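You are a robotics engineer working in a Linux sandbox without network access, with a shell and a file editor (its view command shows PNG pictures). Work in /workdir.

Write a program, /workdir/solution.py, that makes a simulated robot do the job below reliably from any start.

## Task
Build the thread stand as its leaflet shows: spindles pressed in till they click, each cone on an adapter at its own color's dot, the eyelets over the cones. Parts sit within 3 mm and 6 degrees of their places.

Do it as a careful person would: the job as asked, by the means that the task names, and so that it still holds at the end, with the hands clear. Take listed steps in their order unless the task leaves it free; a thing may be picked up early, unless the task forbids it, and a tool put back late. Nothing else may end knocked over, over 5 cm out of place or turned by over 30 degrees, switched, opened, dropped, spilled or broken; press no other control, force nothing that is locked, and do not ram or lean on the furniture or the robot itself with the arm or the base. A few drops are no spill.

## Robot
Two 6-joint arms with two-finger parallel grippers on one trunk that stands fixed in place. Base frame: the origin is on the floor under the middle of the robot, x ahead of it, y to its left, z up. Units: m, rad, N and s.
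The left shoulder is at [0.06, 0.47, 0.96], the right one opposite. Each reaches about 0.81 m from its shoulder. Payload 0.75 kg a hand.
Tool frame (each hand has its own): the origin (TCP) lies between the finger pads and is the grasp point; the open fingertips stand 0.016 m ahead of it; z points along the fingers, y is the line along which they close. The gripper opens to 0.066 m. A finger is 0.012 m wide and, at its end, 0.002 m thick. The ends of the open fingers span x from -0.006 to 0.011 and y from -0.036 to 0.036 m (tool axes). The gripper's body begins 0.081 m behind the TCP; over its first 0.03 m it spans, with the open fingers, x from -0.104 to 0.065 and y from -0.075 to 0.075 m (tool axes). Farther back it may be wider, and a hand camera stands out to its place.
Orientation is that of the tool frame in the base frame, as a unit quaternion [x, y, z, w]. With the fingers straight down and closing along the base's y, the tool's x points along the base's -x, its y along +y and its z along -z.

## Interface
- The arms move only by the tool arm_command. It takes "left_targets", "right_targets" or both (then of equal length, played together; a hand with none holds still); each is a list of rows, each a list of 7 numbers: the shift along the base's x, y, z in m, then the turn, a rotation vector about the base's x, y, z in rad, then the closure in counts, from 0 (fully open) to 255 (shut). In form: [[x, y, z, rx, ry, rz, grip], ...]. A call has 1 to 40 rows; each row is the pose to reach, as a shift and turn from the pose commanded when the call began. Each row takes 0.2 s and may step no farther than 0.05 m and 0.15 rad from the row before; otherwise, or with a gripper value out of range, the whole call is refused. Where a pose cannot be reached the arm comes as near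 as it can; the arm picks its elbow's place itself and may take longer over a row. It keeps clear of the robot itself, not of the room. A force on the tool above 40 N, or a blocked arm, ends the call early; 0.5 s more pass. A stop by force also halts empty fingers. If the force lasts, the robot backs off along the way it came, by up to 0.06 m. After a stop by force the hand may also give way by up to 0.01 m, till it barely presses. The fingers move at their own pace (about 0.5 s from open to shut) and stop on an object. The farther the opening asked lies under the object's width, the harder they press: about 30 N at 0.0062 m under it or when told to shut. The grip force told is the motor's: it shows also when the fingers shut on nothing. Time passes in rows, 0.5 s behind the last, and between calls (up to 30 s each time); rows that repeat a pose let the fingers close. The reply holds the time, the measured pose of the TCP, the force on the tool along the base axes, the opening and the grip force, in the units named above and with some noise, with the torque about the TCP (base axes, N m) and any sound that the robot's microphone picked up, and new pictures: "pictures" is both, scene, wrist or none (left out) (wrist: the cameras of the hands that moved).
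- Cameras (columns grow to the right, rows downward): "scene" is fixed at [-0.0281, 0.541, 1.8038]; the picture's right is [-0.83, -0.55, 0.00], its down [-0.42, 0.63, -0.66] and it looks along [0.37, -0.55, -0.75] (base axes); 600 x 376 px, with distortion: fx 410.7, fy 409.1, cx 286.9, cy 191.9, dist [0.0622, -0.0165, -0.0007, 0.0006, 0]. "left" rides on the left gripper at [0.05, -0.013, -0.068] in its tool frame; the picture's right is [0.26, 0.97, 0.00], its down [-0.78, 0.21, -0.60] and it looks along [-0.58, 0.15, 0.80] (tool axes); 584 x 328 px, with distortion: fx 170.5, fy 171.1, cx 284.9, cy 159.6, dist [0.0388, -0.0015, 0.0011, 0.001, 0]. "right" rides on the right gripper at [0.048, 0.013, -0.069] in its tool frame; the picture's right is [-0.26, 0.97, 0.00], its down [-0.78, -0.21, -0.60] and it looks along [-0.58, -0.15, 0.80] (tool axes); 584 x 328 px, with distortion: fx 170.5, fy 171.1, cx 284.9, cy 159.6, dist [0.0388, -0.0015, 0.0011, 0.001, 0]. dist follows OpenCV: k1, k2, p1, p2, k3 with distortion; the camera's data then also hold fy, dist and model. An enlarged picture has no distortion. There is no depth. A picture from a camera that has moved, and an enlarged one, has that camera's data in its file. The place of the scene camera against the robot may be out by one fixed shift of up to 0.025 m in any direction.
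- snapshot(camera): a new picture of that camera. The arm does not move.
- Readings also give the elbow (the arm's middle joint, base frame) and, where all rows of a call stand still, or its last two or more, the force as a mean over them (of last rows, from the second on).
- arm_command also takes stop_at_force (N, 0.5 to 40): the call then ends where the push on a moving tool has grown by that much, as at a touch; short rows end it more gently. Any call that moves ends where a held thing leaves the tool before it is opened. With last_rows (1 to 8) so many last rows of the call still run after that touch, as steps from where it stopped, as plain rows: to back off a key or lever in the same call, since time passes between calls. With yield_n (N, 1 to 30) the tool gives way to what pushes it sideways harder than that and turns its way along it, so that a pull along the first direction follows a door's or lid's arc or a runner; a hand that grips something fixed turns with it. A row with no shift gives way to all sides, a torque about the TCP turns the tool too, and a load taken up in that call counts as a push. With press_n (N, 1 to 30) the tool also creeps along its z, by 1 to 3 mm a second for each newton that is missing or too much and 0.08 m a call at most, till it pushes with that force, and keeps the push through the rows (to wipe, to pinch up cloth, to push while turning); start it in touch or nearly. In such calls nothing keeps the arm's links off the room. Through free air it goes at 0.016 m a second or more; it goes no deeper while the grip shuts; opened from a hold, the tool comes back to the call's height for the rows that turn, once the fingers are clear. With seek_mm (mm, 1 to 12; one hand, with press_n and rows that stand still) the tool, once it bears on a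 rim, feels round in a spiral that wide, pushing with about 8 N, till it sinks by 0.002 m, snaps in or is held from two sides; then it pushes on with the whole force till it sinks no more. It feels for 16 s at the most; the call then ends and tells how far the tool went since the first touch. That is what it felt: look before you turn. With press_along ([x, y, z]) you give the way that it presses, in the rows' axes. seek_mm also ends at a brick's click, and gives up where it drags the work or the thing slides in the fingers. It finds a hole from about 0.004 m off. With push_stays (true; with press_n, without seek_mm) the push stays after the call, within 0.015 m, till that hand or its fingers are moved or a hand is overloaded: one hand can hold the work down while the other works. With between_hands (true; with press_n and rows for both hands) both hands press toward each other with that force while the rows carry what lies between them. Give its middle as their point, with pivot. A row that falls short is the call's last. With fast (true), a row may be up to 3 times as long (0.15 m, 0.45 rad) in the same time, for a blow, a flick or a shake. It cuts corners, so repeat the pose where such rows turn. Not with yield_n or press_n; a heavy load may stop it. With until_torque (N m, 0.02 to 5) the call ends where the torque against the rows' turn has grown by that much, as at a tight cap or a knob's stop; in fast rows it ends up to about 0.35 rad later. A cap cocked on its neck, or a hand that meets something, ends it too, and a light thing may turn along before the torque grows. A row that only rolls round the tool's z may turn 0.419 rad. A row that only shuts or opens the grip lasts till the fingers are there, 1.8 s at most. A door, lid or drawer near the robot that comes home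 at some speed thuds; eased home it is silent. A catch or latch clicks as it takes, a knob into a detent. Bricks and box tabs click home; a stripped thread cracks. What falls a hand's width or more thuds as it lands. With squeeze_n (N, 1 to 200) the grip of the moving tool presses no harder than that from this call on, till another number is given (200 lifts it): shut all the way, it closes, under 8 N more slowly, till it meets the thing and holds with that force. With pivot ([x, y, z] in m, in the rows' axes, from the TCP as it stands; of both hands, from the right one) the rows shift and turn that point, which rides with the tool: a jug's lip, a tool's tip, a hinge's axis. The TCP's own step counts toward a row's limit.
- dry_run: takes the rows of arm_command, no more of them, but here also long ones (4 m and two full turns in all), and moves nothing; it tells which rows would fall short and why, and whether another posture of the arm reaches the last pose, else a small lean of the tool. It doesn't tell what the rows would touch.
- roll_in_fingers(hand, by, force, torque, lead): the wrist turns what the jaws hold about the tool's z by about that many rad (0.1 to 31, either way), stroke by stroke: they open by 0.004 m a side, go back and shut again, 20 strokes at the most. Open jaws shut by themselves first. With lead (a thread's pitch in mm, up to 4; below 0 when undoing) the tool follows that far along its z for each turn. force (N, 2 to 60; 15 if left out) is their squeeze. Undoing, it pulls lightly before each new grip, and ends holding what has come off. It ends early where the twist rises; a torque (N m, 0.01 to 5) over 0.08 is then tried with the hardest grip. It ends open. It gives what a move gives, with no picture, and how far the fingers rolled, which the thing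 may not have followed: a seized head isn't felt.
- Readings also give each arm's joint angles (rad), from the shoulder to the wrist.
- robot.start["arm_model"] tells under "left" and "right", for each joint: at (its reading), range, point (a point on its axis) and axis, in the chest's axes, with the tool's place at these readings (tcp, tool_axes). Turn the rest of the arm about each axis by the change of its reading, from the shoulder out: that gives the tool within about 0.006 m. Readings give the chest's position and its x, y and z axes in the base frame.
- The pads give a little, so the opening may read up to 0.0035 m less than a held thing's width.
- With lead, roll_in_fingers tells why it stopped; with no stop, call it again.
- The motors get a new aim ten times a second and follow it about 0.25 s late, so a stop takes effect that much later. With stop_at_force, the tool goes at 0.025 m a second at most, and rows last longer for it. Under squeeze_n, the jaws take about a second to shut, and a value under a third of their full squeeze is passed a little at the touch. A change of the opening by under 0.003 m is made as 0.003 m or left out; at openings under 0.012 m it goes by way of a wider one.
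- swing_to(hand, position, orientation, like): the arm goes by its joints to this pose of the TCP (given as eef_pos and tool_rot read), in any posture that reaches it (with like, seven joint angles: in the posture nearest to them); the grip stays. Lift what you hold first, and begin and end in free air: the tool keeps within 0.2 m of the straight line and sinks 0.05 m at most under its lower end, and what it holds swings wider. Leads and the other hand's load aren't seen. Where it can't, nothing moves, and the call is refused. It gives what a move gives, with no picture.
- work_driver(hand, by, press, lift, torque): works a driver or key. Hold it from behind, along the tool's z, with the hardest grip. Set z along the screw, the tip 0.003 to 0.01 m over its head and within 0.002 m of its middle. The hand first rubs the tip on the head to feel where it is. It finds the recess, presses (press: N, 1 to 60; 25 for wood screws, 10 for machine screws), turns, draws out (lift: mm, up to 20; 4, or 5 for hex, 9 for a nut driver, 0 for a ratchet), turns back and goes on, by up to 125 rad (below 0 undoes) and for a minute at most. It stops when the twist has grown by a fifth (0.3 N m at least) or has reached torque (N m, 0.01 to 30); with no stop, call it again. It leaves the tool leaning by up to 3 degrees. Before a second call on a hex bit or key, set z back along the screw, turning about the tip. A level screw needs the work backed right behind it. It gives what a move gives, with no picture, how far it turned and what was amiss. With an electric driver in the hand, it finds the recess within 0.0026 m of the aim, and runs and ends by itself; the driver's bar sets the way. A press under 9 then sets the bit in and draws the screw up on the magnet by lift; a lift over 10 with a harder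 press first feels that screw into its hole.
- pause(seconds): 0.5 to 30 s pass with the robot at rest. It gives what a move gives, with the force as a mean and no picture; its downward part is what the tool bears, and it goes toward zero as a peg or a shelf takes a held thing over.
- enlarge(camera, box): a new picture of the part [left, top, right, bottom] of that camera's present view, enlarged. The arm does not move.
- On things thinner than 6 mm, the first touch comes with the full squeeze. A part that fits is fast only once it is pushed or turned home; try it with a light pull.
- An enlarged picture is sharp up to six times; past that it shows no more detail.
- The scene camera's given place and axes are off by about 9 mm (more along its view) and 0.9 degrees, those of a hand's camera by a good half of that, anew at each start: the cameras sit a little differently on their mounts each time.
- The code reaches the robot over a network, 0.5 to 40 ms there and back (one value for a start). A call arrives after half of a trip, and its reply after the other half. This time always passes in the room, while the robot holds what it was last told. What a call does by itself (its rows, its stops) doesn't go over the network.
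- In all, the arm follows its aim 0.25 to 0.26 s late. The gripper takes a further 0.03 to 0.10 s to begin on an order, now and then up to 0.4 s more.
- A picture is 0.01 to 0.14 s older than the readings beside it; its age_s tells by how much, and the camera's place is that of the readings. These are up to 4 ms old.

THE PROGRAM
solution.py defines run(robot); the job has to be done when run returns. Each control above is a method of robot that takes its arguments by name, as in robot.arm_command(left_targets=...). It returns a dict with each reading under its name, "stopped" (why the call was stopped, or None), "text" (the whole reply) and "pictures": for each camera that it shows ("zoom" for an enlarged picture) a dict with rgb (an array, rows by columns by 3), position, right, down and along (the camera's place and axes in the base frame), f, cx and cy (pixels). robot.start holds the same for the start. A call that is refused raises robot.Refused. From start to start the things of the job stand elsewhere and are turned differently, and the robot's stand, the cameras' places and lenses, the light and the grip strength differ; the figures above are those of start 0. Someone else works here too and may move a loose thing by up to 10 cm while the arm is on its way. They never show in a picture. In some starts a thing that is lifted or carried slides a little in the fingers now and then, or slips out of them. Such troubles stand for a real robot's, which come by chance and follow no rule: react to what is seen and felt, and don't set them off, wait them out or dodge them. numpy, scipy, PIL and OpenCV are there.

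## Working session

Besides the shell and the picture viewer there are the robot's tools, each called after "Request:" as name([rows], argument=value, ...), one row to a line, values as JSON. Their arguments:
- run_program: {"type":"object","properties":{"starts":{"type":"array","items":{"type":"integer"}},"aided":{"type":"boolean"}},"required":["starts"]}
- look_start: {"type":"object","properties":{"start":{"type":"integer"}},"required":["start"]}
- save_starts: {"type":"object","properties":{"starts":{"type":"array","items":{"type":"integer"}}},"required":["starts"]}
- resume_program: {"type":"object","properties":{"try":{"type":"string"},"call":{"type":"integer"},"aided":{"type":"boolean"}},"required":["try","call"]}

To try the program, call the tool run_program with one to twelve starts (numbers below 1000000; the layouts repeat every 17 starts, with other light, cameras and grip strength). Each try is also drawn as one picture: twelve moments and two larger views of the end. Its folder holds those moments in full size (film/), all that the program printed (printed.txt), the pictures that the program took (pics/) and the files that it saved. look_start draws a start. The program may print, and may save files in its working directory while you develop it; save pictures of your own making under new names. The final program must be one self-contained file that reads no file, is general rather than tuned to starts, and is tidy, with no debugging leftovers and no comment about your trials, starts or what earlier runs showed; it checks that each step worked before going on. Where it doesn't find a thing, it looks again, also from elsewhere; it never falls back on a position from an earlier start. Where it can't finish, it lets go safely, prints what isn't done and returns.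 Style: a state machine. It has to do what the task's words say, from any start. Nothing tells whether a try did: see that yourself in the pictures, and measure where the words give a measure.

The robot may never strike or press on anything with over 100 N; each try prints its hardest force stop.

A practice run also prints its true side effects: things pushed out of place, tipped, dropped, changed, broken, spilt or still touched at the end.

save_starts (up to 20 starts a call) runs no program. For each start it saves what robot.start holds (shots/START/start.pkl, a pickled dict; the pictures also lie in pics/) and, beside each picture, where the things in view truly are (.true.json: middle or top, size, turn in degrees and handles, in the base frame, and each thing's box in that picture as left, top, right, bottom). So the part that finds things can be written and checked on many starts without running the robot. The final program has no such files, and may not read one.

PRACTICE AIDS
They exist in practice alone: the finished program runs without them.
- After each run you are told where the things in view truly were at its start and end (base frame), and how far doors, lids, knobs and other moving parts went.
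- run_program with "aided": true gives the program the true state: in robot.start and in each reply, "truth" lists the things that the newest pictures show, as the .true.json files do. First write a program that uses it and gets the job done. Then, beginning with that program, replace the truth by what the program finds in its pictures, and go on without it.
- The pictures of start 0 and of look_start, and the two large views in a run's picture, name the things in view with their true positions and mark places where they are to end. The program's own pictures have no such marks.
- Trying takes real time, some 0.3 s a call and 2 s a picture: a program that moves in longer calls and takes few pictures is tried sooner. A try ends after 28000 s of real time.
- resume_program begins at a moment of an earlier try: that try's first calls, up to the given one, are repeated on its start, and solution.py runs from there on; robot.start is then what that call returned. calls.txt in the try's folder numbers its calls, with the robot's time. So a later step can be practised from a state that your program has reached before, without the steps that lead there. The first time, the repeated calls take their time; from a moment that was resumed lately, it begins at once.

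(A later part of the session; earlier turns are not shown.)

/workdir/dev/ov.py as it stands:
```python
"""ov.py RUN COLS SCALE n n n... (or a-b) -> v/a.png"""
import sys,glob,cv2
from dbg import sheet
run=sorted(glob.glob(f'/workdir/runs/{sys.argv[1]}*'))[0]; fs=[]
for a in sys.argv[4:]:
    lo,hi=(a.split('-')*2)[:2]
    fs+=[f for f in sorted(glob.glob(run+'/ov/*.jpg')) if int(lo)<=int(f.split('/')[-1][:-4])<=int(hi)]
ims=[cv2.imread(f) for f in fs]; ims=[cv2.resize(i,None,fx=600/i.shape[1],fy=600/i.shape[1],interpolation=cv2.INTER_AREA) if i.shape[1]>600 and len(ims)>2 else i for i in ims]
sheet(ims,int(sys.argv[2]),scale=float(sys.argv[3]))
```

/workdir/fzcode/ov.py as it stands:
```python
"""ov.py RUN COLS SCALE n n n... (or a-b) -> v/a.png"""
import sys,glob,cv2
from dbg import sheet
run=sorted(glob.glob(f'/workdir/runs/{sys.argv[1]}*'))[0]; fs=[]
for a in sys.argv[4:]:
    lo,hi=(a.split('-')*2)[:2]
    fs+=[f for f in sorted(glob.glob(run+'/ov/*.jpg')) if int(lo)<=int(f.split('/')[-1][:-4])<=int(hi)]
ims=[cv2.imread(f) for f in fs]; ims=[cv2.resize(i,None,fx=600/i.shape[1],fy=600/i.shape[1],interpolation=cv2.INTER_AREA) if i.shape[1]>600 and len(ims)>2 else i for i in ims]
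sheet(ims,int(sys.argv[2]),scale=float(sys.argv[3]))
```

Request:
run_program(starts=[500,501,502,503,504,505,506,507,508,509,510,511], aided=true)

```text
start 500: the program ran to its end; ended at 1340 s after 767 calls; force stops 0; side effects: none; picture: runs/044_start500/film.png
truly, at the start (base frame, m): thread stand base middle [0.534, -0.19, 0.928], turned -93.0 degrees; cone adapter middle [0.432, -0.085, 0.922], turned 37.0 degrees; red thread cone middle [0.426, -0.5, 0.95], turned -23.0 degrees; cone adapter middle [0.438, -0.142, 0.922], turned 59.0 degrees; yellow thread cone middle [0.487, -0.384, 0.95], turned -16.0 degrees; cone adapter middle [0.432, -0.213, 0.922], turned 114.0 degrees; green thread cone middle [0.402, -0.413, 0.95], turned 25.0 degrees; cone adapter middle [0.437, -0.293, 0.922], turned 73.0 degrees; blue thread cone middle [0.509, -0.528, 0.95], turned -156.0 degrees; flat mast middle [0.412, 0.06, 0.994], turned -96.0 degrees; thread guide bar middle [0.586, -0.445, 0.917], turned -90.0 degrees; cone spindle middle [0.482, 0.316, 0.922], turned 12.0 degrees; cone spindle middle [0.43, 0.229, 0.963], turned -96.0 degrees; cone spindle middle [0.459, 0.1, 0.922], turned -46.0 degrees; cone spindle middle [0.458, 0.032, 0.922], turned 146.0 degrees; spindle rack middle [0.424, 0.177, 0.923], turned -96.0 degrees
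truly, at the end (base frame, m): thread stand base middle [0.534, -0.19, 0.928], turned -93.0 degrees; red thread cone middle [0.524, -0.091, 0.972], turned 19.0 degrees; yellow thread cone middle [0.522, -0.156, 0.972], turned 26.0 degrees; green thread cone middle [0.519, -0.222, 0.972], turned 37.0 degrees; blue thread cone middle [0.516, -0.287, 0.972], turned -113.0 degrees; flat mast middle [0.568, -0.192, 0.994], turned 87.0 degrees; thread guide bar middle [0.546, -0.191, 1.063], turned -93.0 degrees
truly, parts that move: glue drawer slides from 0 (shut) to 320 (open) mm: 0 at the start, 0 to 0 on the way, 0 at the end; spares drawer slides from 0 (shut) to 320 (open) mm: 0 at the start, 0 to 0 on the way, 0 at the end; odds drawer slides from 0 (shut) to 320 (open) mm: 0 at the start, 0 to 0 on the way, 0 at the end; mending drawer slides from 0 (shut) to 320 (open) mm: 0 at the start, 0 to 0 on the way, 0 at the end; red thread drawer slides from 0 (shut) to 135 (open) mm: 0 at the start, 0 to 0 on the way, 0 at the end; bulb drawer slides from 0 (shut) to 320 (open) mm: 0 at the start, 0 to 0 on the way, 0 at the end
#137 DROP spindle left at [0.46 0.1  0.96] row 4/7
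#139 pick: the left hand was stopped
#175 DROP spindle left at [0.45 0.08 1.07] row 4/26
#177 hand_over: the left hand was stopped on its way
#289 DROP spindle right at [ 0.52 -0.29  1.04] row 16/21
#291 line_up: the right hand was stopped on its way
#298 check_seat: the spindle is not home
#614 pick: there is no room to grip the mast
#614 make_room: no mast is within sight and reach
#644 pick: the mast is not where it was
#672 make_room: no mast is within sight and reach
done 14 calls 767 wall 2202 cpu 332 rss 285

start 501: the program ran to its end; ended at 1403 s after 821 calls; force stops 0; side effects: none; picture: runs/044_start501/film.png
truly, at the start (base frame, m): thread stand base middle [0.5, -0.253, 0.928], turned -83.0 degrees; cone adapter middle [0.4, -0.233, 0.922], turned 83.0 degrees; red thread cone middle [0.346, -0.526, 0.95], turned -100.0 degrees; cone adapter middle [0.334, -0.141, 0.922], turned -86.0 degrees; yellow thread cone middle [0.442, -0.456, 0.95], turned -84.0 degrees; cone adapter middle [0.349, -0.304, 0.922], turned 19.0 degrees; green thread cone middle [0.368, -0.428, 0.95], turned -71.0 degrees; cone adapter middle [0.337, -0.351, 0.922], turned 18.0 degrees; blue thread cone middle [0.438, -0.525, 0.95], turned 1.0 degrees; flat mast middle [0.375, -0.028, 0.994], turned -90.0 degrees; thread guide bar middle [0.541, -0.578, 0.917], turned 90.0 degrees; cone spindle middle [0.47, 0.198, 0.922], turned -63.0 degrees; cone spindle middle [0.33, 0.115, 0.935], turned 168.0 degrees; cone spindle middle [0.409, 0.095, 0.937], turned 8.0 degrees; cone spindle middle [0.432, -0.078, 0.922], turned -131.0 degrees; red thread drawer middle [0.717, 0.543, 1.086], slid to 0.0 (shut 0.0, open 0.135)
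truly, at the end (base frame, m): thread stand base middle [0.5, -0.253, 0.928], turned -83.0 degrees; red thread cone middle [0.476, -0.156, 0.972], turned -49.0 degrees; yellow thread cone middle [0.483, -0.221, 0.972], turned 58.0 degrees; green thread cone middle [0.489, -0.287, 0.972], turned -64.0 degrees; blue thread cone middle [0.497, -0.352, 0.972], turned 38.0 degrees; flat mast middle [0.534, -0.249, 0.994], turned -83.0 degrees; thread guide bar middle [0.512, -0.252, 1.063], turned -83.0 degrees; cone spindle middle [0.49, -0.287, 0.954], turned 109.0 degrees
truly, parts that move: red thread drawer slides from 0 (shut) to 135 (open) mm: 0 at the start, 0 to 0 on the way, 0 at the end; spares drawer slides from 0 (shut) to 320 (open) mm: 0 at the start, 0 to 0 on the way, 0 at the end; glue drawer slides from 0 (shut) to 320 (open) mm: 0 at the start, 0 to 0 on the way, 0 at the end; odds drawer slides from 0 (shut) to 320 (open) mm: 0 at the start, 0 to 0 on the way, 0 at the end; bulb drawer slides from 0 (shut) to 320 (open) mm: 0 at the start, 0 to 0 on the way, 0 at the end
#146 DROP spindle right at [ 0.49 -0.29  0.98] row 16/18
#148 line_up: the right hand was stopped on its way
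#155 check_seat: the spindle is not home
#216 DROP spindle right at [ 0.41 -0.37  0.96] row 5/7
#218 pick: the right hand was stopped
#316 DROP adapter right at [ 0.42 -0.23  1.06] row 5/11
#318 line_up: the right hand was stopped on its way
#418 DROP adapter right at [ 0.48 -0.31  1.05] row 9/16
#420 line_up: the right hand was stopped on its way
#452 DROP adapter right at [ 0.44 -0.39  0.97] row 20/29
#454 set_down: the right hand was stopped on its way
#539 DROP red cone right at [ 0.48 -0.15  1.05] row 21/23
#541 line_up: the right hand was stopped on its way
#552 DROP yellow cone right at [ 0.47 -0.39  1.06] row 5/16
#554 line_up: the right hand was stopped on its way
#579 pick: there is no room to grip the yellow cone
#656 DROP green cone right at [ 0.37 -0.43  0.99] row 4/7
#658 pick: the right hand was stopped
done 14 calls 821 wall 2185 cpu 293 rss 287

start 502: the program ran to its end; ended at 1211 s after 701 calls; force stops 0; side effects: none; picture: runs/044_start502/film.png
truly, at the start (base frame, m): thread stand base middle [0.548, -0.171, 0.928], turned -93.0 degrees; cone adapter middle [0.447, -0.082, 0.922], turned 108.0 degrees; red thread cone middle [0.427, -0.526, 0.95], turned -169.0 degrees; cone adapter middle [0.438, -0.162, 0.922], turned 87.0 degrees; yellow thread cone middle [0.539, -0.408, 0.95], turned -135.0 degrees; cone adapter middle [0.437, -0.211, 0.922], turned -19.0 degrees; green thread cone middle [0.449, -0.357, 0.95], turned 164.0 degrees; cone adapter middle [0.452, -0.281, 0.922], turned -8.0 degrees; blue thread cone middle [0.539, -0.561, 0.95], turned -25.0 degrees; flat mast middle [0.496, 0.01, 0.994], turned -82.0 degrees; thread guide bar middle [0.634, -0.441, 0.917], turned -94.0 degrees; cone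 spindle middle [0.421, 0.294, 0.92], turned -156.0 degrees; cone spindle middle [0.474, 0.179, 0.963], turned -82.0 degrees; cone spindle middle [0.482, 0.121, 0.963], turned -82.0 degrees; cone spindle middle [0.489, 0.064, 0.963], turned -82.0 degrees; spindle rack middle [0.481, 0.127, 0.923], turned -82.0 degrees
truly, at the end (base frame, m): thread stand base middle [0.548, -0.171, 0.928], turned -93.0 degrees; cone adapter middle [0.54, -0.071, 0.944], turned 121.0 degrees; red thread cone middle [0.54, -0.071, 0.972], turned -83.0 degrees; cone adapter middle [0.532, -0.203, 0.944], turned 85.0 degrees; yellow thread cone middle [0.536, -0.137, 0.972], turned -108.0 degrees; green thread cone middle [0.531, -0.204, 0.972], turned 175.0 degrees; cone adapter middle [0.528, -0.269, 0.944], turned -71.0 degrees; blue thread cone middle [0.528, -0.269, 0.972], turned -34.0 degrees; flat mast middle [0.582, -0.173, 0.994], turned -93.0 degrees; thread guide bar middle [0.561, -0.171, 1.063], turned -94.0 degrees; cone spindle middle [0.536, -0.137, 0.954], turned -13.0 degrees; cone spindle middle [0.532, -0.203, 0.954], turned 73.0 degrees; cone spindle middle [0.54, -0.071, 0.954], turned -108.0 degrees; cone spindle middle [0.528, -0.269, 0.954], turned -29.0 degrees
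truly, parts that move: glue drawer slides from 0 (shut) to 320 (open) mm: 0 at the start, 0 to 0 on the way, 0 at the end; spares drawer slides from 0 (shut) to 320 (open) mm: 0 at the start, 0 to 0 on the way, 0 at the end
#37 DROP spindle right at [0.49 0.06 1.  ] row 4/7
#39 pick: the right hand was stopped
#212 pick: the fingers closed to 0.0 mm
#248 DROP spindle left at [0.62 0.05 0.95] row 3/7
#250 pick: the left hand was stopped
#569 DROP blue cone right at [ 0.55 -0.49  1.  ] row 5/26
#571 line_up: the right hand was stopped on its way
done 14 calls 701 wall 1990 cpu 245 rss 259

start 503: the program ran to its end; ended at 990 s after 566 calls; force stops 0; side effects: none; picture: runs/044_start503/film.png
truly, at the start (base frame, m): thread stand base middle [0.466, -0.262, 0.928], turned -96.0 degrees; cone adapter middle [0.344, -0.11, 0.922], turned 2.0 degrees; red thread cone middle [0.376, -0.653, 0.95], turned -70.0 degrees; cone adapter middle [0.343, -0.178, 0.922], turned -89.0 degrees; yellow thread cone middle [0.437, -0.463, 0.95], turned -89.0 degrees; cone adapter middle [0.343, -0.288, 0.922], turned -62.0 degrees; green thread cone middle [0.362, -0.488, 0.95], turned -161.0 degrees; cone adapter middle [0.348, -0.386, 0.922], turned 165.0 degrees; blue thread cone middle [0.414, -0.559, 0.95], turned -99.0 degrees; flat mast middle [0.363, -0.032, 0.994], turned -98.0 degrees; thread guide bar middle [0.511, -0.52, 0.917], turned -89.0 degrees; cone spindle middle [0.455, 0.233, 0.922], turned -57.0 degrees; cone spindle middle [0.35, 0.183, 0.922], turned -169.0 degrees; cone spindle middle [0.38, 0.079, 0.963], turned -98.0 degrees; cone spindle middle [0.371, 0.022, 0.963], turned -98.0 degrees; thread stand leaflet middle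 [0.688, -0.284, 1.042], turned -91.0 degrees
truly, at the end (base frame, m): thread stand base middle [0.466, -0.262, 0.928], turned -96.0 degrees; red thread cone middle [0.376, -0.653, 0.95], turned -70.0 degrees; cone adapter middle [0.463, -0.162, 0.944], turned -81.0 degrees; yellow thread cone middle [0.437, -0.463, 0.95], turned -89.0 degrees; cone adapter middle [0.449, -0.293, 0.944], turned -38.0 degrees; green thread cone middle [0.362, -0.488, 0.95], turned -161.0 degrees; cone adapter middle [0.455, -0.228, 0.944], turned 158.0 degrees; blue thread cone middle [0.414, -0.559, 0.95], turned -99.0 degrees; flat mast middle [0.364, -0.031, 0.994], turned -98.0 degrees; thread guide bar middle [0.511, -0.52, 0.917], turned -89.0 degrees; cone spindle middle [0.449, -0.294, 0.954], turned 28.0 degrees; cone spindle middle [0.442, -0.359, 0.954], turned -158.0 degrees; cone spindle middle [0.463, -0.162, 0.954], turned -127.0 degrees; cone spindle middle [0.456, -0.228, 0.954], turned -86.0 degrees
truly, parts that move: glue drawer slides from 0 (shut) to 320 (open) mm: 0 at the start, 0 to 0 on the way, 0 at the end; spares drawer slides from 0 (shut) to 320 (open) mm: 0 at the start, 0 to 0 on the way, 0 at the end; red thread drawer slides from 0 (shut) to 135 (open) mm: 0 at the start, 0 to 0 on the way, 0 at the end
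#70 DROP spindle right at [0.37 0.02 1.01] row 4/7
#72 pick: the right hand was stopped
#114 DROP spindle left at [0.46 0.23 0.96] row 5/7
#116 pick: the left hand was stopped
#361 DROP adapter right at [ 0.44 -0.34  1.06] row 11/17
#363 line_up: the right hand was stopped on its way
#369 check_seat: the adapter is not to be seen on its seat
#399 pick: the adapter is not where it was
#429 pick: there is no room to grip the adapter
#457 make_room: no adapter is within sight and reach
#483 make_room: no adapter is within sight and reach
#511 pick: the adapter is not where it was
#538 make_room: no adapter is within sight and reach
#564 pick: the adapter is not where it was
done 7 calls 566 wall 1816 cpu 243 rss 295

start 504: the program ran to its end; ended at 1628 s after 1104 calls; force stops 0; side effects: none; picture: runs/044_start504/film.png
truly, at the start (base frame, m): thread stand base middle [0.526, -0.162, 0.928], turned -95.0 degrees; cone adapter middle [0.408, -0.062, 0.922], turned 94.0 degrees; red thread cone middle [0.417, -0.527, 0.95], turned -1.0 degrees; cone adapter middle [0.412, -0.216, 0.922], turned -121.0 degrees; yellow thread cone middle [0.496, -0.355, 0.95], turned -61.0 degrees; cone adapter middle [0.37, -0.272, 0.922], turned 39.0 degrees; green thread cone middle [0.4, -0.416, 0.95], turned -87.0 degrees; cone adapter middle [0.424, -0.298, 0.922], turned -22.0 degrees; blue thread cone middle [0.469, -0.439, 0.95], turned -180.0 degrees; flat mast middle [0.429, 0.066, 0.994], turned -106.0 degrees; thread guide bar middle [0.593, -0.458, 0.917], turned -90.0 degrees; cone spindle middle [0.465, 0.36, 0.922], turned 128.0 degrees; cone spindle middle [0.513, 0.203, 0.922], turned -46.0 degrees; cone spindle middle [0.522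, 0.141, 0.922], turned 48.0 degrees; cone spindle middle [0.394, 0.164, 0.922], turned 157.0 degrees; spindle rack middle [0.462, 0.179, 0.923], turned -106.0 degrees
truly, at the end (base frame, m): thread stand base middle [0.526, -0.162, 0.928], turned -95.0 degrees; cone adapter middle [0.509, -0.194, 0.944], turned 111.0 degrees; red thread cone middle [0.521, -0.062, 0.972], turned 72.0 degrees; yellow thread cone middle [0.514, -0.128, 0.972], turned -36.0 degrees; cone adapter middle [0.503, -0.26, 0.944], turned 117.0 degrees; green thread cone middle [0.508, -0.193, 0.972], turned -77.0 degrees; cone adapter middle [0.514, -0.129, 0.944], turned -10.0 degrees; blue thread cone middle [0.502, -0.26, 0.972], turned -155.0 degrees; flat mast middle [0.559, -0.165, 0.994], turned -95.0 degrees; thread guide bar middle [0.537, -0.163, 1.063], turned -95.0 degrees; cone spindle middle [0.52, -0.062, 0.954], turned 73.0 degrees; cone spindle middle [0.504, -0.26, 0.954], turned -173.0 degrees; cone spindle middle [0.509, -0.194, 0.954], turned -77.0 degrees; cone spindle middle [0.515, -0.128, 0.954], turned -106.0 degrees
truly, parts that move: glue drawer slides from 0 (shut) to 320 (open) mm: 0 at the start, 0 to 0 on the way, 0 at the end; spares drawer slides from 0 (shut) to 320 (open) mm: 0 at the start, 0 to 0 on the way, 0 at the end
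#244 DROP adapter right at [ 0.41 -0.06  0.96] row 5/7
#246 pick: the right hand was stopped
#314 DROP adapter right at [ 0.37 -0.28  0.96] row 5/7
#316 pick: the right hand was stopped
#379 DROP adapter left at [ 0.39 -0.01  0.95] row 3/7
#381 pick: the left hand was stopped
#664 line_up: the red cone does not go on
#785 press_home: the red cone does not go on
#801 pick: there is no free way for the right hand
#928 DROP blue cone right at [ 0.47 -0.44  0.99] row 4/7
#930 pick: the right hand was stopped
#1066 check_seat: the bar is not home
done 14 calls 1104 wall 2767 cpu 325 rss 302

start 505: the program ran to its end; ended at 723 s after 381 calls; force stops 0; side effects: threads spindle1 on the floor; picture: runs/044_start505/film.png
truly, at the start (base frame, m): thread stand base middle [0.578, -0.2, 0.928], turned -92.0 degrees; cone adapter middle [0.483, -0.081, 0.922], turned 165.0 degrees; red thread cone middle [0.492, -0.603, 0.95], turned -95.0 degrees; cone adapter middle [0.47, -0.189, 0.922], turned -106.0 degrees; yellow thread cone middle [0.535, -0.429, 0.95], turned -108.0 degrees; cone adapter middle [0.467, -0.274, 0.922], turned -81.0 degrees; green thread cone middle [0.452, -0.442, 0.95], turned -13.0 degrees; cone adapter middle [0.463, -0.359, 0.922], turned -150.0 degrees; blue thread cone middle [0.561, -0.539, 0.95], turned -87.0 degrees; flat mast middle [0.485, 0.02, 0.994], turned -87.0 degrees; thread guide bar middle [0.634, -0.508, 0.917], turned -89.0 degrees; cone spindle middle [0.51, 0.279, 0.922], turned 83.0 degrees; cone spindle middle [0.436, 0.209, 0.922], turned -5.0 degrees; cone spindle middle [0.524, 0.155, 0.934], turned 6.0 degrees; cone spindle middle [0.483, 0.074, 0.963], turned -87.0 degrees; spindle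 rack middle [0.479, 0.138, 0.923], turned -87.0 degrees
truly, at the end (base frame, m): thread stand base middle [0.578, -0.2, 0.928], turned -92.0 degrees; cone adapter middle [0.483, -0.081, 0.922], turned 165.0 degrees; red thread cone middle [0.492, -0.603, 0.95], turned -95.0 degrees; cone adapter middle [0.47, -0.189, 0.922], turned -106.0 degrees; yellow thread cone middle [0.535, -0.429, 0.95], turned -108.0 degrees; cone adapter middle [0.467, -0.274, 0.922], turned -81.0 degrees; green thread cone middle [0.452, -0.442, 0.95], turned -13.0 degrees; cone adapter middle [0.463, -0.359, 0.922], turned -150.0 degrees; blue thread cone middle [0.561, -0.539, 0.95], turned -87.0 degrees; flat mast middle [0.485, 0.02, 0.994], turned -87.0 degrees; thread guide bar middle [0.634, -0.508, 0.917], turned -89.0 degrees; cone spindle middle [0.564, -0.167, 0.954], turned -32.0 degrees; cone spindle middle [0.244, 0.057, 0.038], turned 32.0 degrees; cone spindle middle [0.566, -0.101, 0.954], turned 22.0 degrees; cone spindle middle [0.615, 0.015, 0.922], turned -140.0 degrees
#37 DROP spindle right at [ 0.53 -0.08  1.08] row 22/31
#39 line_up: the right hand was stopped on its way
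#168 DROP spindle left at [0.43 0.21 0.96] row 4/7
#170 pick: the left hand was stopped
#198 make_room: no spindle is within sight and reach
#224 make_room: no spindle is within sight and reach
#250 make_room: no spindle is within sight and reach
#276 make_room: no spindle is within sight and reach
#301 pick: the spindle is not where it was
#329 make_room: no spindle is within sight and reach
#355 make_room: no spindle is within sight and reach
#381 make_room: no spindle is within sight and reach
done 2 calls 381 wall 1403 cpu 225 rss 300

start 506: the program ran to its end; ended at 966 s after 594 calls; force stops 0; side effects: threads cone0 on the floor; picture: runs/044_start506/film.png
truly, at the start (base frame, m): thread stand base middle [0.501, -0.234, 0.928], turned -97.0 degrees; cone adapter middle [0.392, -0.123, 0.922], turned 44.0 degrees; red thread cone middle [0.486, -0.619, 0.95], turned 110.0 degrees; cone adapter middle [0.387, -0.2, 0.922], turned -70.0 degrees; yellow thread cone middle [0.503, -0.439, 0.95], turned 103.0 degrees; cone adapter middle [0.4, -0.258, 0.922], turned -99.0 degrees; green thread cone middle [0.418, -0.421, 0.95], turned -149.0 degrees; cone adapter middle [0.389, -0.344, 0.922], turned 43.0 degrees; blue thread cone middle [0.428, -0.547, 0.95], turned -90.0 degrees; flat mast middle [0.396, -0.045, 0.994], turned -89.0 degrees; thread guide bar middle [0.597, -0.52, 0.917], turned -90.0 degrees; cone spindle middle [0.529, 0.196, 0.922], turned 59.0 degrees; cone spindle middle [0.393, 0.125, 0.963], turned -89.0 degrees; cone spindle middle [0.431, 0.043, 0.922], turned -138.0 degrees; cone spindle middle [0.437, -0.014, 0.935], turned 3.0 degrees; red thread drawer middle [0.766, 0.543, 1.086], slid to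 0.0 (shut 0.0, open 0.135)
truly, at the end (base frame, m): thread stand base middle [0.501, -0.234, 0.928], turned -97.0 degrees; cone adapter middle [0.475, -0.331, 0.944], turned 112.0 degrees; red thread cone middle [0.383, 0.06, 0.023], turned -7.0 degrees; cone adapter middle [0.491, -0.2, 0.944], turned -91.0 degrees; yellow thread cone middle [0.503, -0.439, 0.95], turned 103.0 degrees; cone adapter middle [0.499, -0.134, 0.944], turned -76.0 degrees; green thread cone middle [0.418, -0.421, 0.95], turned -149.0 degrees; cone adapter middle [0.483, -0.266, 0.944], turned 80.0 degrees; blue thread cone middle [0.428, -0.547, 0.95], turned -90.0 degrees; flat mast middle [0.395, -0.044, 0.994], turned -89.0 degrees; thread guide bar middle [0.597, -0.52, 0.917], turned -90.0 degrees; cone spindle middle [0.491, -0.2, 0.954], turned 29.0 degrees; cone spindle middle [0.499, -0.134, 0.954], turned -65.0 degrees; cone spindle middle [0.483, -0.265, 0.954], turned -149.0 degrees; cone spindle middle [0.476, -0.331, 0.954], turned -14.0 degrees
truly, parts that move: red thread drawer slides from 0 (shut) to 135 (open) mm: 0 at the start, 0 to 0 on the way, 0 at the end; glue drawer slides from 0 (shut) to 320 (open) mm: 0 at the start, 0 to 0 on the way, 0 at the end; spares drawer slides from 0 (shut) to 320 (open) mm: 0 at the start, 0 to 0 on the way, 0 at the end
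#318 DROP adapter right at [ 0.39 -0.12  0.96] row 4/7
#320 pick: the right hand was stopped
#383 DROP red cone right at [ 0.5  -0.57  1.12] row 7/34
#385 line_up: the right hand was stopped on its way
#412 make_room: no red cone is within sight and reach
#438 make_room: no red cone is within sight and reach
#464 make_room: no red cone is within sight and reach
#490 make_room: no red cone is within sight and reach
#516 make_room: no red cone is within sight and reach
#542 make_room: no red cone is within sight and reach
#568 make_room: no red cone is within sight and reach
#594 make_room: no red cone is within sight and reach
done 8 calls 594 wall 1672 cpu 255 rss 269

start 507: the program ran to its end; ended at 1089 s after 687 calls; force stops 0; side effects: none; picture: runs/044_start507/film.png
truly, at the start (base frame, m): thread stand base middle [0.513, -0.216, 0.928], turned -94.0 degrees; cone adapter middle [0.389, -0.111, 0.922], turned -38.0 degrees; red thread cone middle [0.396, -0.533, 0.95], turned -180.0 degrees; cone adapter middle [0.414, -0.25, 0.922], turned -64.0 degrees; yellow thread cone middle [0.44, -0.411, 0.95], turned -67.0 degrees; cone adapter middle [0.392, -0.186, 0.922], turned -111.0 degrees; green thread cone middle [0.353, -0.388, 0.95], turned -99.0 degrees; cone adapter middle [0.418, -0.34, 0.922], turned -1.0 degrees; blue thread cone middle [0.436, -0.598, 0.95], turned -101.0 degrees; flat mast middle [0.368, -0.021, 0.994], turned -87.0 degrees; thread guide bar middle [0.528, -0.503, 0.917], turned -88.0 degrees; cone spindle middle [0.431, 0.252, 0.922], turned 142.0 degrees; cone spindle middle [0.359, 0.149, 0.963], turned -87.0 degrees; cone spindle middle [0.438, 0.045, 0.922], turned 32.0 degrees; cone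 spindle middle [0.365, 0.033, 0.963], turned -87.0 degrees; red thread drawer middle [0.717, 0.543, 1.086], slid to 0.0 (shut 0.0, open 0.135)
truly, at the end (base frame, m): thread stand base middle [0.513, -0.216, 0.928], turned -94.0 degrees; cone adapter middle [0.501, -0.182, 0.944], turned -42.0 degrees; red thread cone middle [0.506, -0.115, 0.972], turned -123.0 degrees; cone adapter middle [0.506, -0.116, 0.944], turned -68.0 degrees; yellow thread cone middle [0.5, -0.182, 0.972], turned -55.0 degrees; cone adapter middle [0.497, -0.247, 0.944], turned -101.0 degrees; green thread cone middle [0.497, -0.247, 0.972], turned 155.0 degrees; cone adapter middle [0.492, -0.313, 0.944], turned 24.0 degrees; blue thread cone middle [0.493, -0.312, 0.972], turned -45.0 degrees; flat mast middle [0.547, -0.218, 0.994], turned -94.0 degrees; thread guide bar middle [0.525, -0.217, 1.063], turned -94.0 degrees; cone spindle middle [0.492, -0.313, 0.954], turned 60.0 degrees
truly, parts that move: red thread drawer slides from 0 (shut) to 135 (open) mm: 0 at the start, 0 to 0 on the way, 0 at the end; glue drawer slides from 0 (shut) to 320 (open) mm: 0 at the start, 0 to 0 on the way, 0 at the end; spares drawer slides from 0 (shut) to 320 (open) mm: 0 at the start, 0 to 0 on the way, 0 at the end
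#109 DROP spindle left at [0.43 0.25 0.96] row 5/7
#111 pick: the left hand was stopped
#159 DROP spindle right at [ 0.5  -0.25  1.09] row 12/19
#161 line_up: the right hand was stopped on its way
#167 check_seat: the spindle is not to be seen on its seat
#467 DROP yellow cone right at [ 0.44 -0.41  0.99] row 5/7
#469 pick: the right hand was stopped
#535 DROP green cone right at [ 0.46 -0.28  1.08] row 7/14
#537 line_up: the right hand was stopped on its way
done 14 calls 687 wall 1821 cpu 218 rss 265

start 508: the program ran to its end; ended at 885 s after 494 calls; force stops 0; side effects: threads spindle1 on the floor; threads spindle2 on the floor; picture: runs/044_start508/film.png
truly, at the start (base frame, m): thread stand base middle [0.499, -0.165, 0.928], turned -86.0 degrees; cone adapter middle [0.323, -0.042, 0.922], turned 101.0 degrees; red thread cone middle [0.34, -0.456, 0.95], turned 90.0 degrees; cone adapter middle [0.391, -0.149, 0.922], turned -56.0 degrees; yellow thread cone middle [0.458, -0.403, 0.95], turned -116.0 degrees; cone adapter middle [0.338, -0.178, 0.922], turned -75.0 degrees; green thread cone middle [0.362, -0.331, 0.95], turned -138.0 degrees; cone adapter middle [0.353, -0.243, 0.922], turned -165.0 degrees; blue thread cone middle [0.425, -0.495, 0.95], turned -72.0 degrees; flat mast middle [0.365, 0.025, 0.994], turned -92.0 degrees; thread guide bar middle [0.536, -0.445, 0.917], turned -90.0 degrees; cone spindle middle [0.424, 0.295, 0.922], turned 177.0 degrees; cone spindle middle [0.331, 0.212, 0.922], turned -159.0 degrees; cone spindle middle [0.308, 0.131, 0.922], turned 179.0 degrees; cone spindle middle [0.4, 0.017, 0.922], turned -138.0 degrees; spindle rack middle [0.369, 0.142, 0.923], turned -92.0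 degrees
truly, at the end (base frame, m): thread stand base middle [0.499, -0.165, 0.928], turned -86.0 degrees; cone adapter middle [0.323, -0.042, 0.922], turned 101.0 degrees; red thread cone middle [0.34, -0.456, 0.95], turned 90.0 degrees; cone adapter middle [0.391, -0.149, 0.922], turned -56.0 degrees; yellow thread cone middle [0.458, -0.403, 0.95], turned -116.0 degrees; cone adapter middle [0.338, -0.178, 0.922], turned -75.0 degrees; green thread cone middle [0.362, -0.331, 0.95], turned -138.0 degrees; cone adapter middle [0.353, -0.243, 0.922], turned -165.0 degrees; blue thread cone middle [0.425, -0.495, 0.95], turned -72.0 degrees; flat mast middle [0.513, 0.488, 0.921], turned -94.0 degrees; thread guide bar middle [0.536, -0.445, 0.917], turned -90.0 degrees; cone spindle middle [0.478, -0.067, 0.954], turned 4.0 degrees; cone spindle middle [0.292, 0.221, 0.017], turned 108.0 degrees; cone spindle middle [0.483, -0.133, 0.954], turned 44.0 degrees
truly, parts that move: spares drawer slides from 0 (shut) to 320 (open) mm: 0 at the start, 0 to 0 on the way, 0 at the end; bobbins drawer slides from 0 (shut) to 135 (open) mm: -0 at the start, -0 to -0 on the way, -0 at the end; odds drawer slides from 0 (shut) to 320 (open) mm: 0 at the start, 0 to 0 on the way, 0 at the end
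#36 DROP spindle left at [0.31 0.13 0.96] row 5/7
#38 pick: the left hand was stopped
#68 DROP spindle left at [0.3  0.13 0.96] row 4/7
#70 pick: the left hand was stopped
#107 DROP spindle left at [0.42 0.26 1.  ] row 4/21
#109 hand_over: the left hand was stopped on its way
#187 DROP spindle left at [0.33 0.21 0.96] row 4/7
#189 pick: the left hand was stopped
#284 make_room: no spindle is within sight and reach
#312 make_room: no spindle is within sight and reach
#338 make_room: no spindle is within sight and reach
#364 make_room: no spindle is within sight and reach
#390 make_room: no spindle is within sight and reach
#416 make_room: no spindle is within sight and reach
#442 make_room: no spindle is within sight and reach
#468 make_room: no spindle is within sight and reach
#494 make_room: no spindle is within sight and reach
done 2 calls 494 wall 1513 cpu 258 rss 255

start 509: the program ran to its end; ended at 1289 s after 767 calls; force stops 0; side effects: none; picture: runs/044_start509/film.png
truly, at the start (base frame, m): thread stand base middle [0.512, -0.216, 0.928], turned -87.0 degrees; cone adapter middle [0.36, -0.062, 0.922], turned -110.0 degrees; red thread cone middle [0.357, -0.533, 0.95], turned 26.0 degrees; cone adapter middle [0.42, -0.224, 0.922], turned -107.0 degrees; yellow thread cone middle [0.444, -0.402, 0.95], turned -109.0 degrees; cone adapter middle [0.336, -0.155, 0.922], turned -41.0 degrees; green thread cone middle [0.365, -0.448, 0.95], turned -97.0 degrees; cone adapter middle [0.355, -0.288, 0.922], turned 52.0 degrees; blue thread cone middle [0.461, -0.5, 0.95], turned -5.0 degrees; flat mast middle [0.417, 0.023, 0.994], turned -85.0 degrees; thread guide bar middle [0.542, -0.519, 0.917], turned -92.0 degrees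; cone spindle middle [0.357, 0.224, 0.922], turned -143.0 degrees; cone spindle middle [0.401, 0.192, 0.963], turned -85.0 degrees; cone spindle middle [0.407, 0.135, 0.963], turned -85.0 degrees; cone spindle middle [0.339, -0.015, 0.922], turned 71.0 degrees; red thread drawer middle [0.717, 0.543, 1.086], slid to 0.0 (shut 0.0, open 0.135)
truly, at the end (base frame, m): thread stand base middle [0.512, -0.216, 0.928], turned -87.0 degrees; red thread cone middle [0.491, -0.118, 0.972], turned 44.0 degrees; cone adapter middle [0.504, -0.315, 0.944], turned 164.0 degrees; yellow thread cone middle [0.497, -0.183, 0.972], turned -90.0 degrees; cone adapter middle [0.496, -0.183, 0.944], turned -37.0 degrees; green thread cone middle [0.5, -0.248, 0.972], turned -78.0 degrees; cone adapter middle [0.491, -0.118, 0.944], turned 70.0 degrees; blue thread cone middle [0.504, -0.314, 0.972], turned 8.0 degrees; flat mast middle [0.545, -0.213, 0.994], turned -87.0 degrees; thread guide bar middle [0.524, -0.214, 1.063], turned -86.0 degrees; cone spindle middle [0.496, -0.183, 0.954], turned -157.0 degrees; cone spindle middle [0.492, -0.118, 0.954], turned -100.0 degrees; cone spindle middle [0.5, -0.249, 0.954], turned 38.0 degrees
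truly, parts that move: red thread drawer slides from 0 (shut) to 135 (open) mm: 0 at the start, 0 to 0 on the way, 0 at the end; odds drawer slides from 0 (shut) to 320 (open) mm: 0 at the start, 0 to 0 on the way, 0 at the end; spares drawer slides from 0 (shut) to 320 (open) mm: 0 at the start, 0 to 0 on the way, 0 at the end; glue drawer slides from 0 (shut) to 320 (open) mm: 0 at the start, 0 to 0 on the way, 0 at the end
#70 DROP spindle right at [ 0.47 -0.13  1.08] row 20/31
#72 line_up: the right hand was stopped on its way
#140 DROP spindle left at [ 0.4  -0.04  1.11] row 17/25
#142 hand_over: the left hand was stopped on its way
#205 DROP spindle right at [ 0.47 -0.18  1.11] row 8/22
#207 line_up: the right hand was stopped on its way
#396 DROP adapter right at [ 0.43 -0.22  1.04] row 3/11
#398 line_up: the right hand was stopped on its way
#468 DROP adapter left at [0.34 0.06 1.03] row 22/36
#470 hand_over: the left hand was stopped on its way
#647 DROP blue cone right at [ 0.47 -0.5   0.98] row 3/7
#649 pick: the right hand was stopped
done 14 calls 767 wall 2103 cpu 292 rss 297

start 510: the program ran to its end; ended at 1500 s after 853 calls; force stops 0; side effects: none; picture: runs/044_start510/film.png
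truly, at the start (base frame, m): thread stand base middle [0.54, -0.229, 0.928], turned -80.0 degrees; cone adapter middle [0.544, -0.033, 0.922], turned -39.0 degrees; red thread cone middle [0.484, -0.613, 0.95], turned 161.0 degrees; cone adapter middle [0.424, -0.166, 0.922], turned 99.0 degrees; yellow thread cone middle [0.495, -0.42, 0.95], turned -93.0 degrees; cone adapter middle [0.429, -0.25, 0.922], turned 44.0 degrees; green thread cone middle [0.424, -0.451, 0.95], turned 1.0 degrees; cone adapter middle [0.395, -0.323, 0.922], turned -99.0 degrees; blue thread cone middle [0.491, -0.503, 0.95], turned -83.0 degrees; flat mast middle [0.414, -0.01, 0.994], turned -104.0 degrees; thread guide bar middle [0.594, -0.57, 0.917], turned -92.0 degrees; cone spindle middle [0.481, 0.269, 0.922], turned 104.0 degrees; cone spindle middle [0.511, 0.154, 0.922], turned -130.0 degrees; cone spindle middle [0.441, 0.099, 0.963], turned -104.0 degrees; cone spindle middle [0.427, 0.042, 0.963], turned -104.0 degrees
truly, at the end (base frame, m): thread stand base middle [0.54, -0.229, 0.928], turned -80.0 degrees; cone adapter middle [0.543, -0.329, 0.944], turned -58.0 degrees; red thread cone middle [0.509, -0.133, 0.972], turned -115.0 degrees; yellow thread cone middle [0.519, -0.199, 0.972], turned -73.0 degrees; green thread cone middle [0.532, -0.265, 0.972], turned 25.0 degrees; blue thread cone middle [0.543, -0.329, 0.972], turned -73.0 degrees; flat mast middle [0.573, -0.224, 0.994], turned -80.0 degrees; thread guide bar middle [0.598, -0.381, 0.95], turned -92.0 degrees; cone spindle middle [0.532, -0.264, 0.954], turned 111.0 degrees; cone spindle middle [0.543, -0.329, 0.954], turned 72.0 degrees; cone spindle middle [0.52, -0.199, 0.954], turned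 -140.0 degrees; cone spindle middle [0.509, -0.134, 0.954], turned -110.0 degrees
truly, parts that move: spares drawer slides from 0 (shut) to 320 (open) mm: 0 at the start, 0 to 0 on the way, 0 at the end; glue drawer slides from 0 (shut) to 320 (open) mm: 0 at the start, 0 to 0 on the way, 0 at the end; odds drawer slides from 0 (shut) to 320 (open) mm: 0 at the start, 0 to 0 on the way, 0 at the end; bulb drawer slides from 0 (shut) to 320 (open) mm: 0 at the start, 0 to 0 on the way, 0 at the end
#108 DROP spindle left at [0.44 0.18 1.02] row 7/14
#110 hand_over: the left hand was stopped on its way
#207 DROP spindle right at [ 0.51 -0.35  1.02] row 16/21
#209 line_up: the right hand was stopped on its way
#237 pick: the spindle is not where it was
#265 pick: the spindle is not where it was
#291 pick: the spindle is not where it was
#424 DROP adapter right at [ 0.43 -0.31  1.02] row 4/13
#426 line_up: the right hand was stopped on its way
#616 DROP blue cone right at [ 0.54 -0.33  1.05] row 10/13
#618 line_up: the right hand was stopped on its way
#665 DROP bar right at [ 0.6  -0.57  0.96] row 4/7
#667 pick: the right hand was stopped
#700 DROP bar right at [ 0.53 -0.34  1.12] row 15/24
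#702 line_up: the right hand was stopped on its way
#725 make_room: no bar is within sight and reach
#746 make_room: no bar is within sight and reach
#767 make_room: no bar is within sight and reach
#789 make_room: no bar is within sight and reach
#810 make_room: no bar is within sight and reach
#832 make_room: no bar is within sight and reach
#853 make_room: no bar is within sight and reach
done 13 calls 853 wall 2295 cpu 345 rss 319

start 511: the program ran to its end; ended at 1278 s after 680 calls; force stops 0; side effects: threads adapter0 on the floor; picture: runs/044_start511/film.png
truly, at the start (base frame, m): thread stand base middle [0.542, -0.17, 0.928], turned -102.0 degrees; cone adapter middle [0.523, 0.014, 0.922], turned 115.0 degrees; red thread cone middle [0.398, -0.437, 0.95], turned 126.0 degrees; cone adapter middle [0.434, -0.079, 0.922], turned -108.0 degrees; yellow thread cone middle [0.503, -0.354, 0.95], turned -90.0 degrees; cone adapter middle [0.394, -0.191, 0.922], turned -69.0 degrees; green thread cone middle [0.475, -0.418, 0.95], turned 5.0 degrees; cone adapter middle [0.39, -0.305, 0.922], turned -101.0 degrees; blue thread cone middle [0.468, -0.546, 0.95], turned 144.0 degrees; flat mast middle [0.426, 0.025, 0.994], turned -91.0 degrees; thread guide bar middle [0.581, -0.486, 0.917], turned -86.0 degrees; cone spindle middle [0.431, 0.317, 0.941], turned 69.0 degrees; cone spindle middle [0.483, 0.233, 0.922], turned 126.0 degrees; cone spindle middle [0.39, 0.107, 0.922], turned -33.0 degrees; cone spindle middle [0.372, 0.088, 0.922], turned 56.0 degrees; spindle rack middle [0.428, 0.143, 0.923], turned -91.0 degrees
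truly, at the end (base frame, m): thread stand base middle [0.542, -0.17, 0.928], turned -102.0 degrees; red thread cone middle [0.398, -0.437, 0.95], turned 126.0 degrees; cone adapter middle [0.521, -0.199, 0.944], turned 154.0 degrees; yellow thread cone middle [0.503, -0.354, 0.95], turned -90.0 degrees; cone adapter middle [0.549, -0.07, 0.944], turned -66.0 degrees; green thread cone middle [0.475, -0.418, 0.95], turned 5.0 degrees; cone adapter middle [0.535, -0.135, 0.944], turned -113.0 degrees; blue thread cone middle [0.468, -0.546, 0.95], turned 144.0 degrees; flat mast middle [0.426, 0.025, 0.994], turned -91.0 degrees; thread guide bar middle [0.581, -0.486, 0.917], turned -86.0 degrees; cone spindle middle [0.507, -0.264, 0.954], turned -68.0 degrees; cone spindle middle [0.548, -0.07, 0.954], turned 21.0 degrees; cone spindle middle [0.521, -0.199, 0.954], turned -39.0 degrees; cone spindle middle [0.535, -0.134, 0.954], turned -165.0 degrees
truly, parts that move: glue drawer slides from 0 (shut) to 320 (open) mm: 0 at the start, 0 to 0 on the way, 0 at the end; spares drawer slides from 0 (shut) to 320 (open) mm: 0 at the start, 0 to 0 on the way, 0 at the end
#37 DROP spindle left at [0.45 0.16 1.03] row 8/13
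#39 hand_over: the left hand was stopped on its way
#271 DROP adapter right at [ 0.44 -0.08  0.96] row 5/7
#273 pick: the right hand was stopped
#381 DROP adapter left at [0.4  0.1  1.09] row 21/40
#383 set_down: the left hand was stopped on its way
#438 line_up: 'NoneType' object has no attribute 'solid'
Traceback (most recent call last):
  File "/workdir/dev/job.py", line 84, in advance
    self.state = getattr(self, self.state.name.lower())()
                 ~~~~~~~~~~~~~~~~~~~~~~~~~~~~~~~~~~~~~~^^
  File "/workdir/dev/job.py", line 169, in line_up
    bench.review(arm.camera, arm.camera.take(), [bench.one("base")])
    ~~~~~~~~~~~~^^^^^^^^^^^^^^^^^^^^^^^^^^^^^^^^^^^^^^^^^^^^^^^^^^^^
  File "/workdir/dev/bench.py", line 127, in review
    shown = {thing: self.in_view(camera, picture, thing) for thing in things}
                    ~~~~~~~~~~~~^^^^^^^^^^^^^^^^^^^^^^^^
  File "/workdir/dev/bench.py", line 94, in in_view
    shape, T = thing.solid
               ^^^^^^^^^^^
AttributeError: 'NoneType' object has no attribute 'solid'
#470 make_room: no adapter is within sight and reach
#497 make_room: no adapter is within sight and reach
#523 make_room: no adapter is within sight and reach
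#549 make_room: no adapter is within sight and reach
#575 make_room: no adapter is within sight and reach
#601 make_room: no adapter is within sight and reach
#627 make_room: no adapter is within sight and reach
#653 pick: the adapter is not where it was
#680 make_room: no adapter is within sight and reach
done 7 calls 680 wall 2134 cpu 392 rss 343
```

```bash
cd /workdir; cp bak/solution_v3.py solution.py; cd dev; python lg.py 044_start503 355 460 | cut -c1-500; python lg.py 044_start511 376 445 | cut -c1-700; awk '/== call 38[0-9]/,/== call 43[0-9]/' /workdir/runs/044_start511/log.txt | grep " base " | cut -c1-120; python ov.py 044_start503 3 1 377 391 394 398 399 424 427 428 429
```

```text
/workdir/runs/044_start503  | 360 LINE_ !! #361 DROP adapter right at [ 0.44 -0.34  1.06] row 11/17 <362 heard: thud> <363 heard: thud, thud> !! line_up: the right hand was stopped on its way
363 RECOV | 363 CHECK xradap xradap 30.0/0.0 xsadap s30.0/0.0 xradap xradap 30.0/0.0 xsadap s30.0/0.0 !! check_seat: the adapter is not to be seen on its seat
369 RECOV
369 SURVE xsadap xlspin xradap xradap xrrack xradap
396 PICK adapter R:h19 w22/36 l0 c1.1 t0 xradap xradap !! pick: the adapter is not where it was
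399 RECOV
399 SURVE xsadap xladap xradap
425 PICK adapter L:h7 w24/34 l90 c4.0 t99 xladap !! pick: there is no room to grip the adapter
429 RECOV
429 SURVE xsadap xlspoo xlbar xrspin xradap
457 PICK adapter | 457 MAKE_ !! make_room: no adapter is within sight and reach
457 RECOV
457 SURVE xsadap xladap xrspin
/workdir/runs/044_start511  | 380 HAND_ | 380 SET_D !! #381 DROP adapter left at [0.4  0.1  1.09] row 21/40 <382 heard: thud, thud, thud, thud> <383 heard: thud, thud, thud> !! set_down: the left hand was stopped on its way
383 RECOV
383 SURVE xlspoo xlspin xrspin xrspin
410 PICK adapter R:h12 w22/32 l135 c2.4 t95 xradap | 419 SET_D xradap xradap
425 PICK adapter R:h18 w22/36 l-45 c1.2 t95 xrbase xradap | 435 LINE_ xradap !! line_up: 'NoneType' object has no attribute 'solid'
438 RECOV xradap
   #391 scene base sh0.83 cov0.95 sup228 d[ 0.  0. -0. -0.  0.  0.]
   #397 left base sh0.77 cov0.97 sup74 d[ 0.7 -0.6  1.   0.1  0.1 -0. ]
   #398 left base sh0.74 cov0.99 sup76 d[-0.  0. -0.  0. -0. -0.]
   #403 right base sh0.76 cov0.30 sup147 d[ 0.   0.   0.1 -0.  -0.   0. ]
   #405 right base sh0.80 cov0.23 sup130 d[ 0.4 -0.5  0.2  0.1  0.   0.1]
   #406 right base sh0.74 cov0.24 sup110 d[ 0.  0. -0. -0.  0.  0.]
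   #408 right base sh0.80 cov0.25 sup198 d[-0.1 -0.4  0.4  0.  -0.   0. ]
   #409 right base sh0.79 cov0.24 sup180 d[-0.  0.  0. -0.  0.  0.]
   #429 right base FAILED
```

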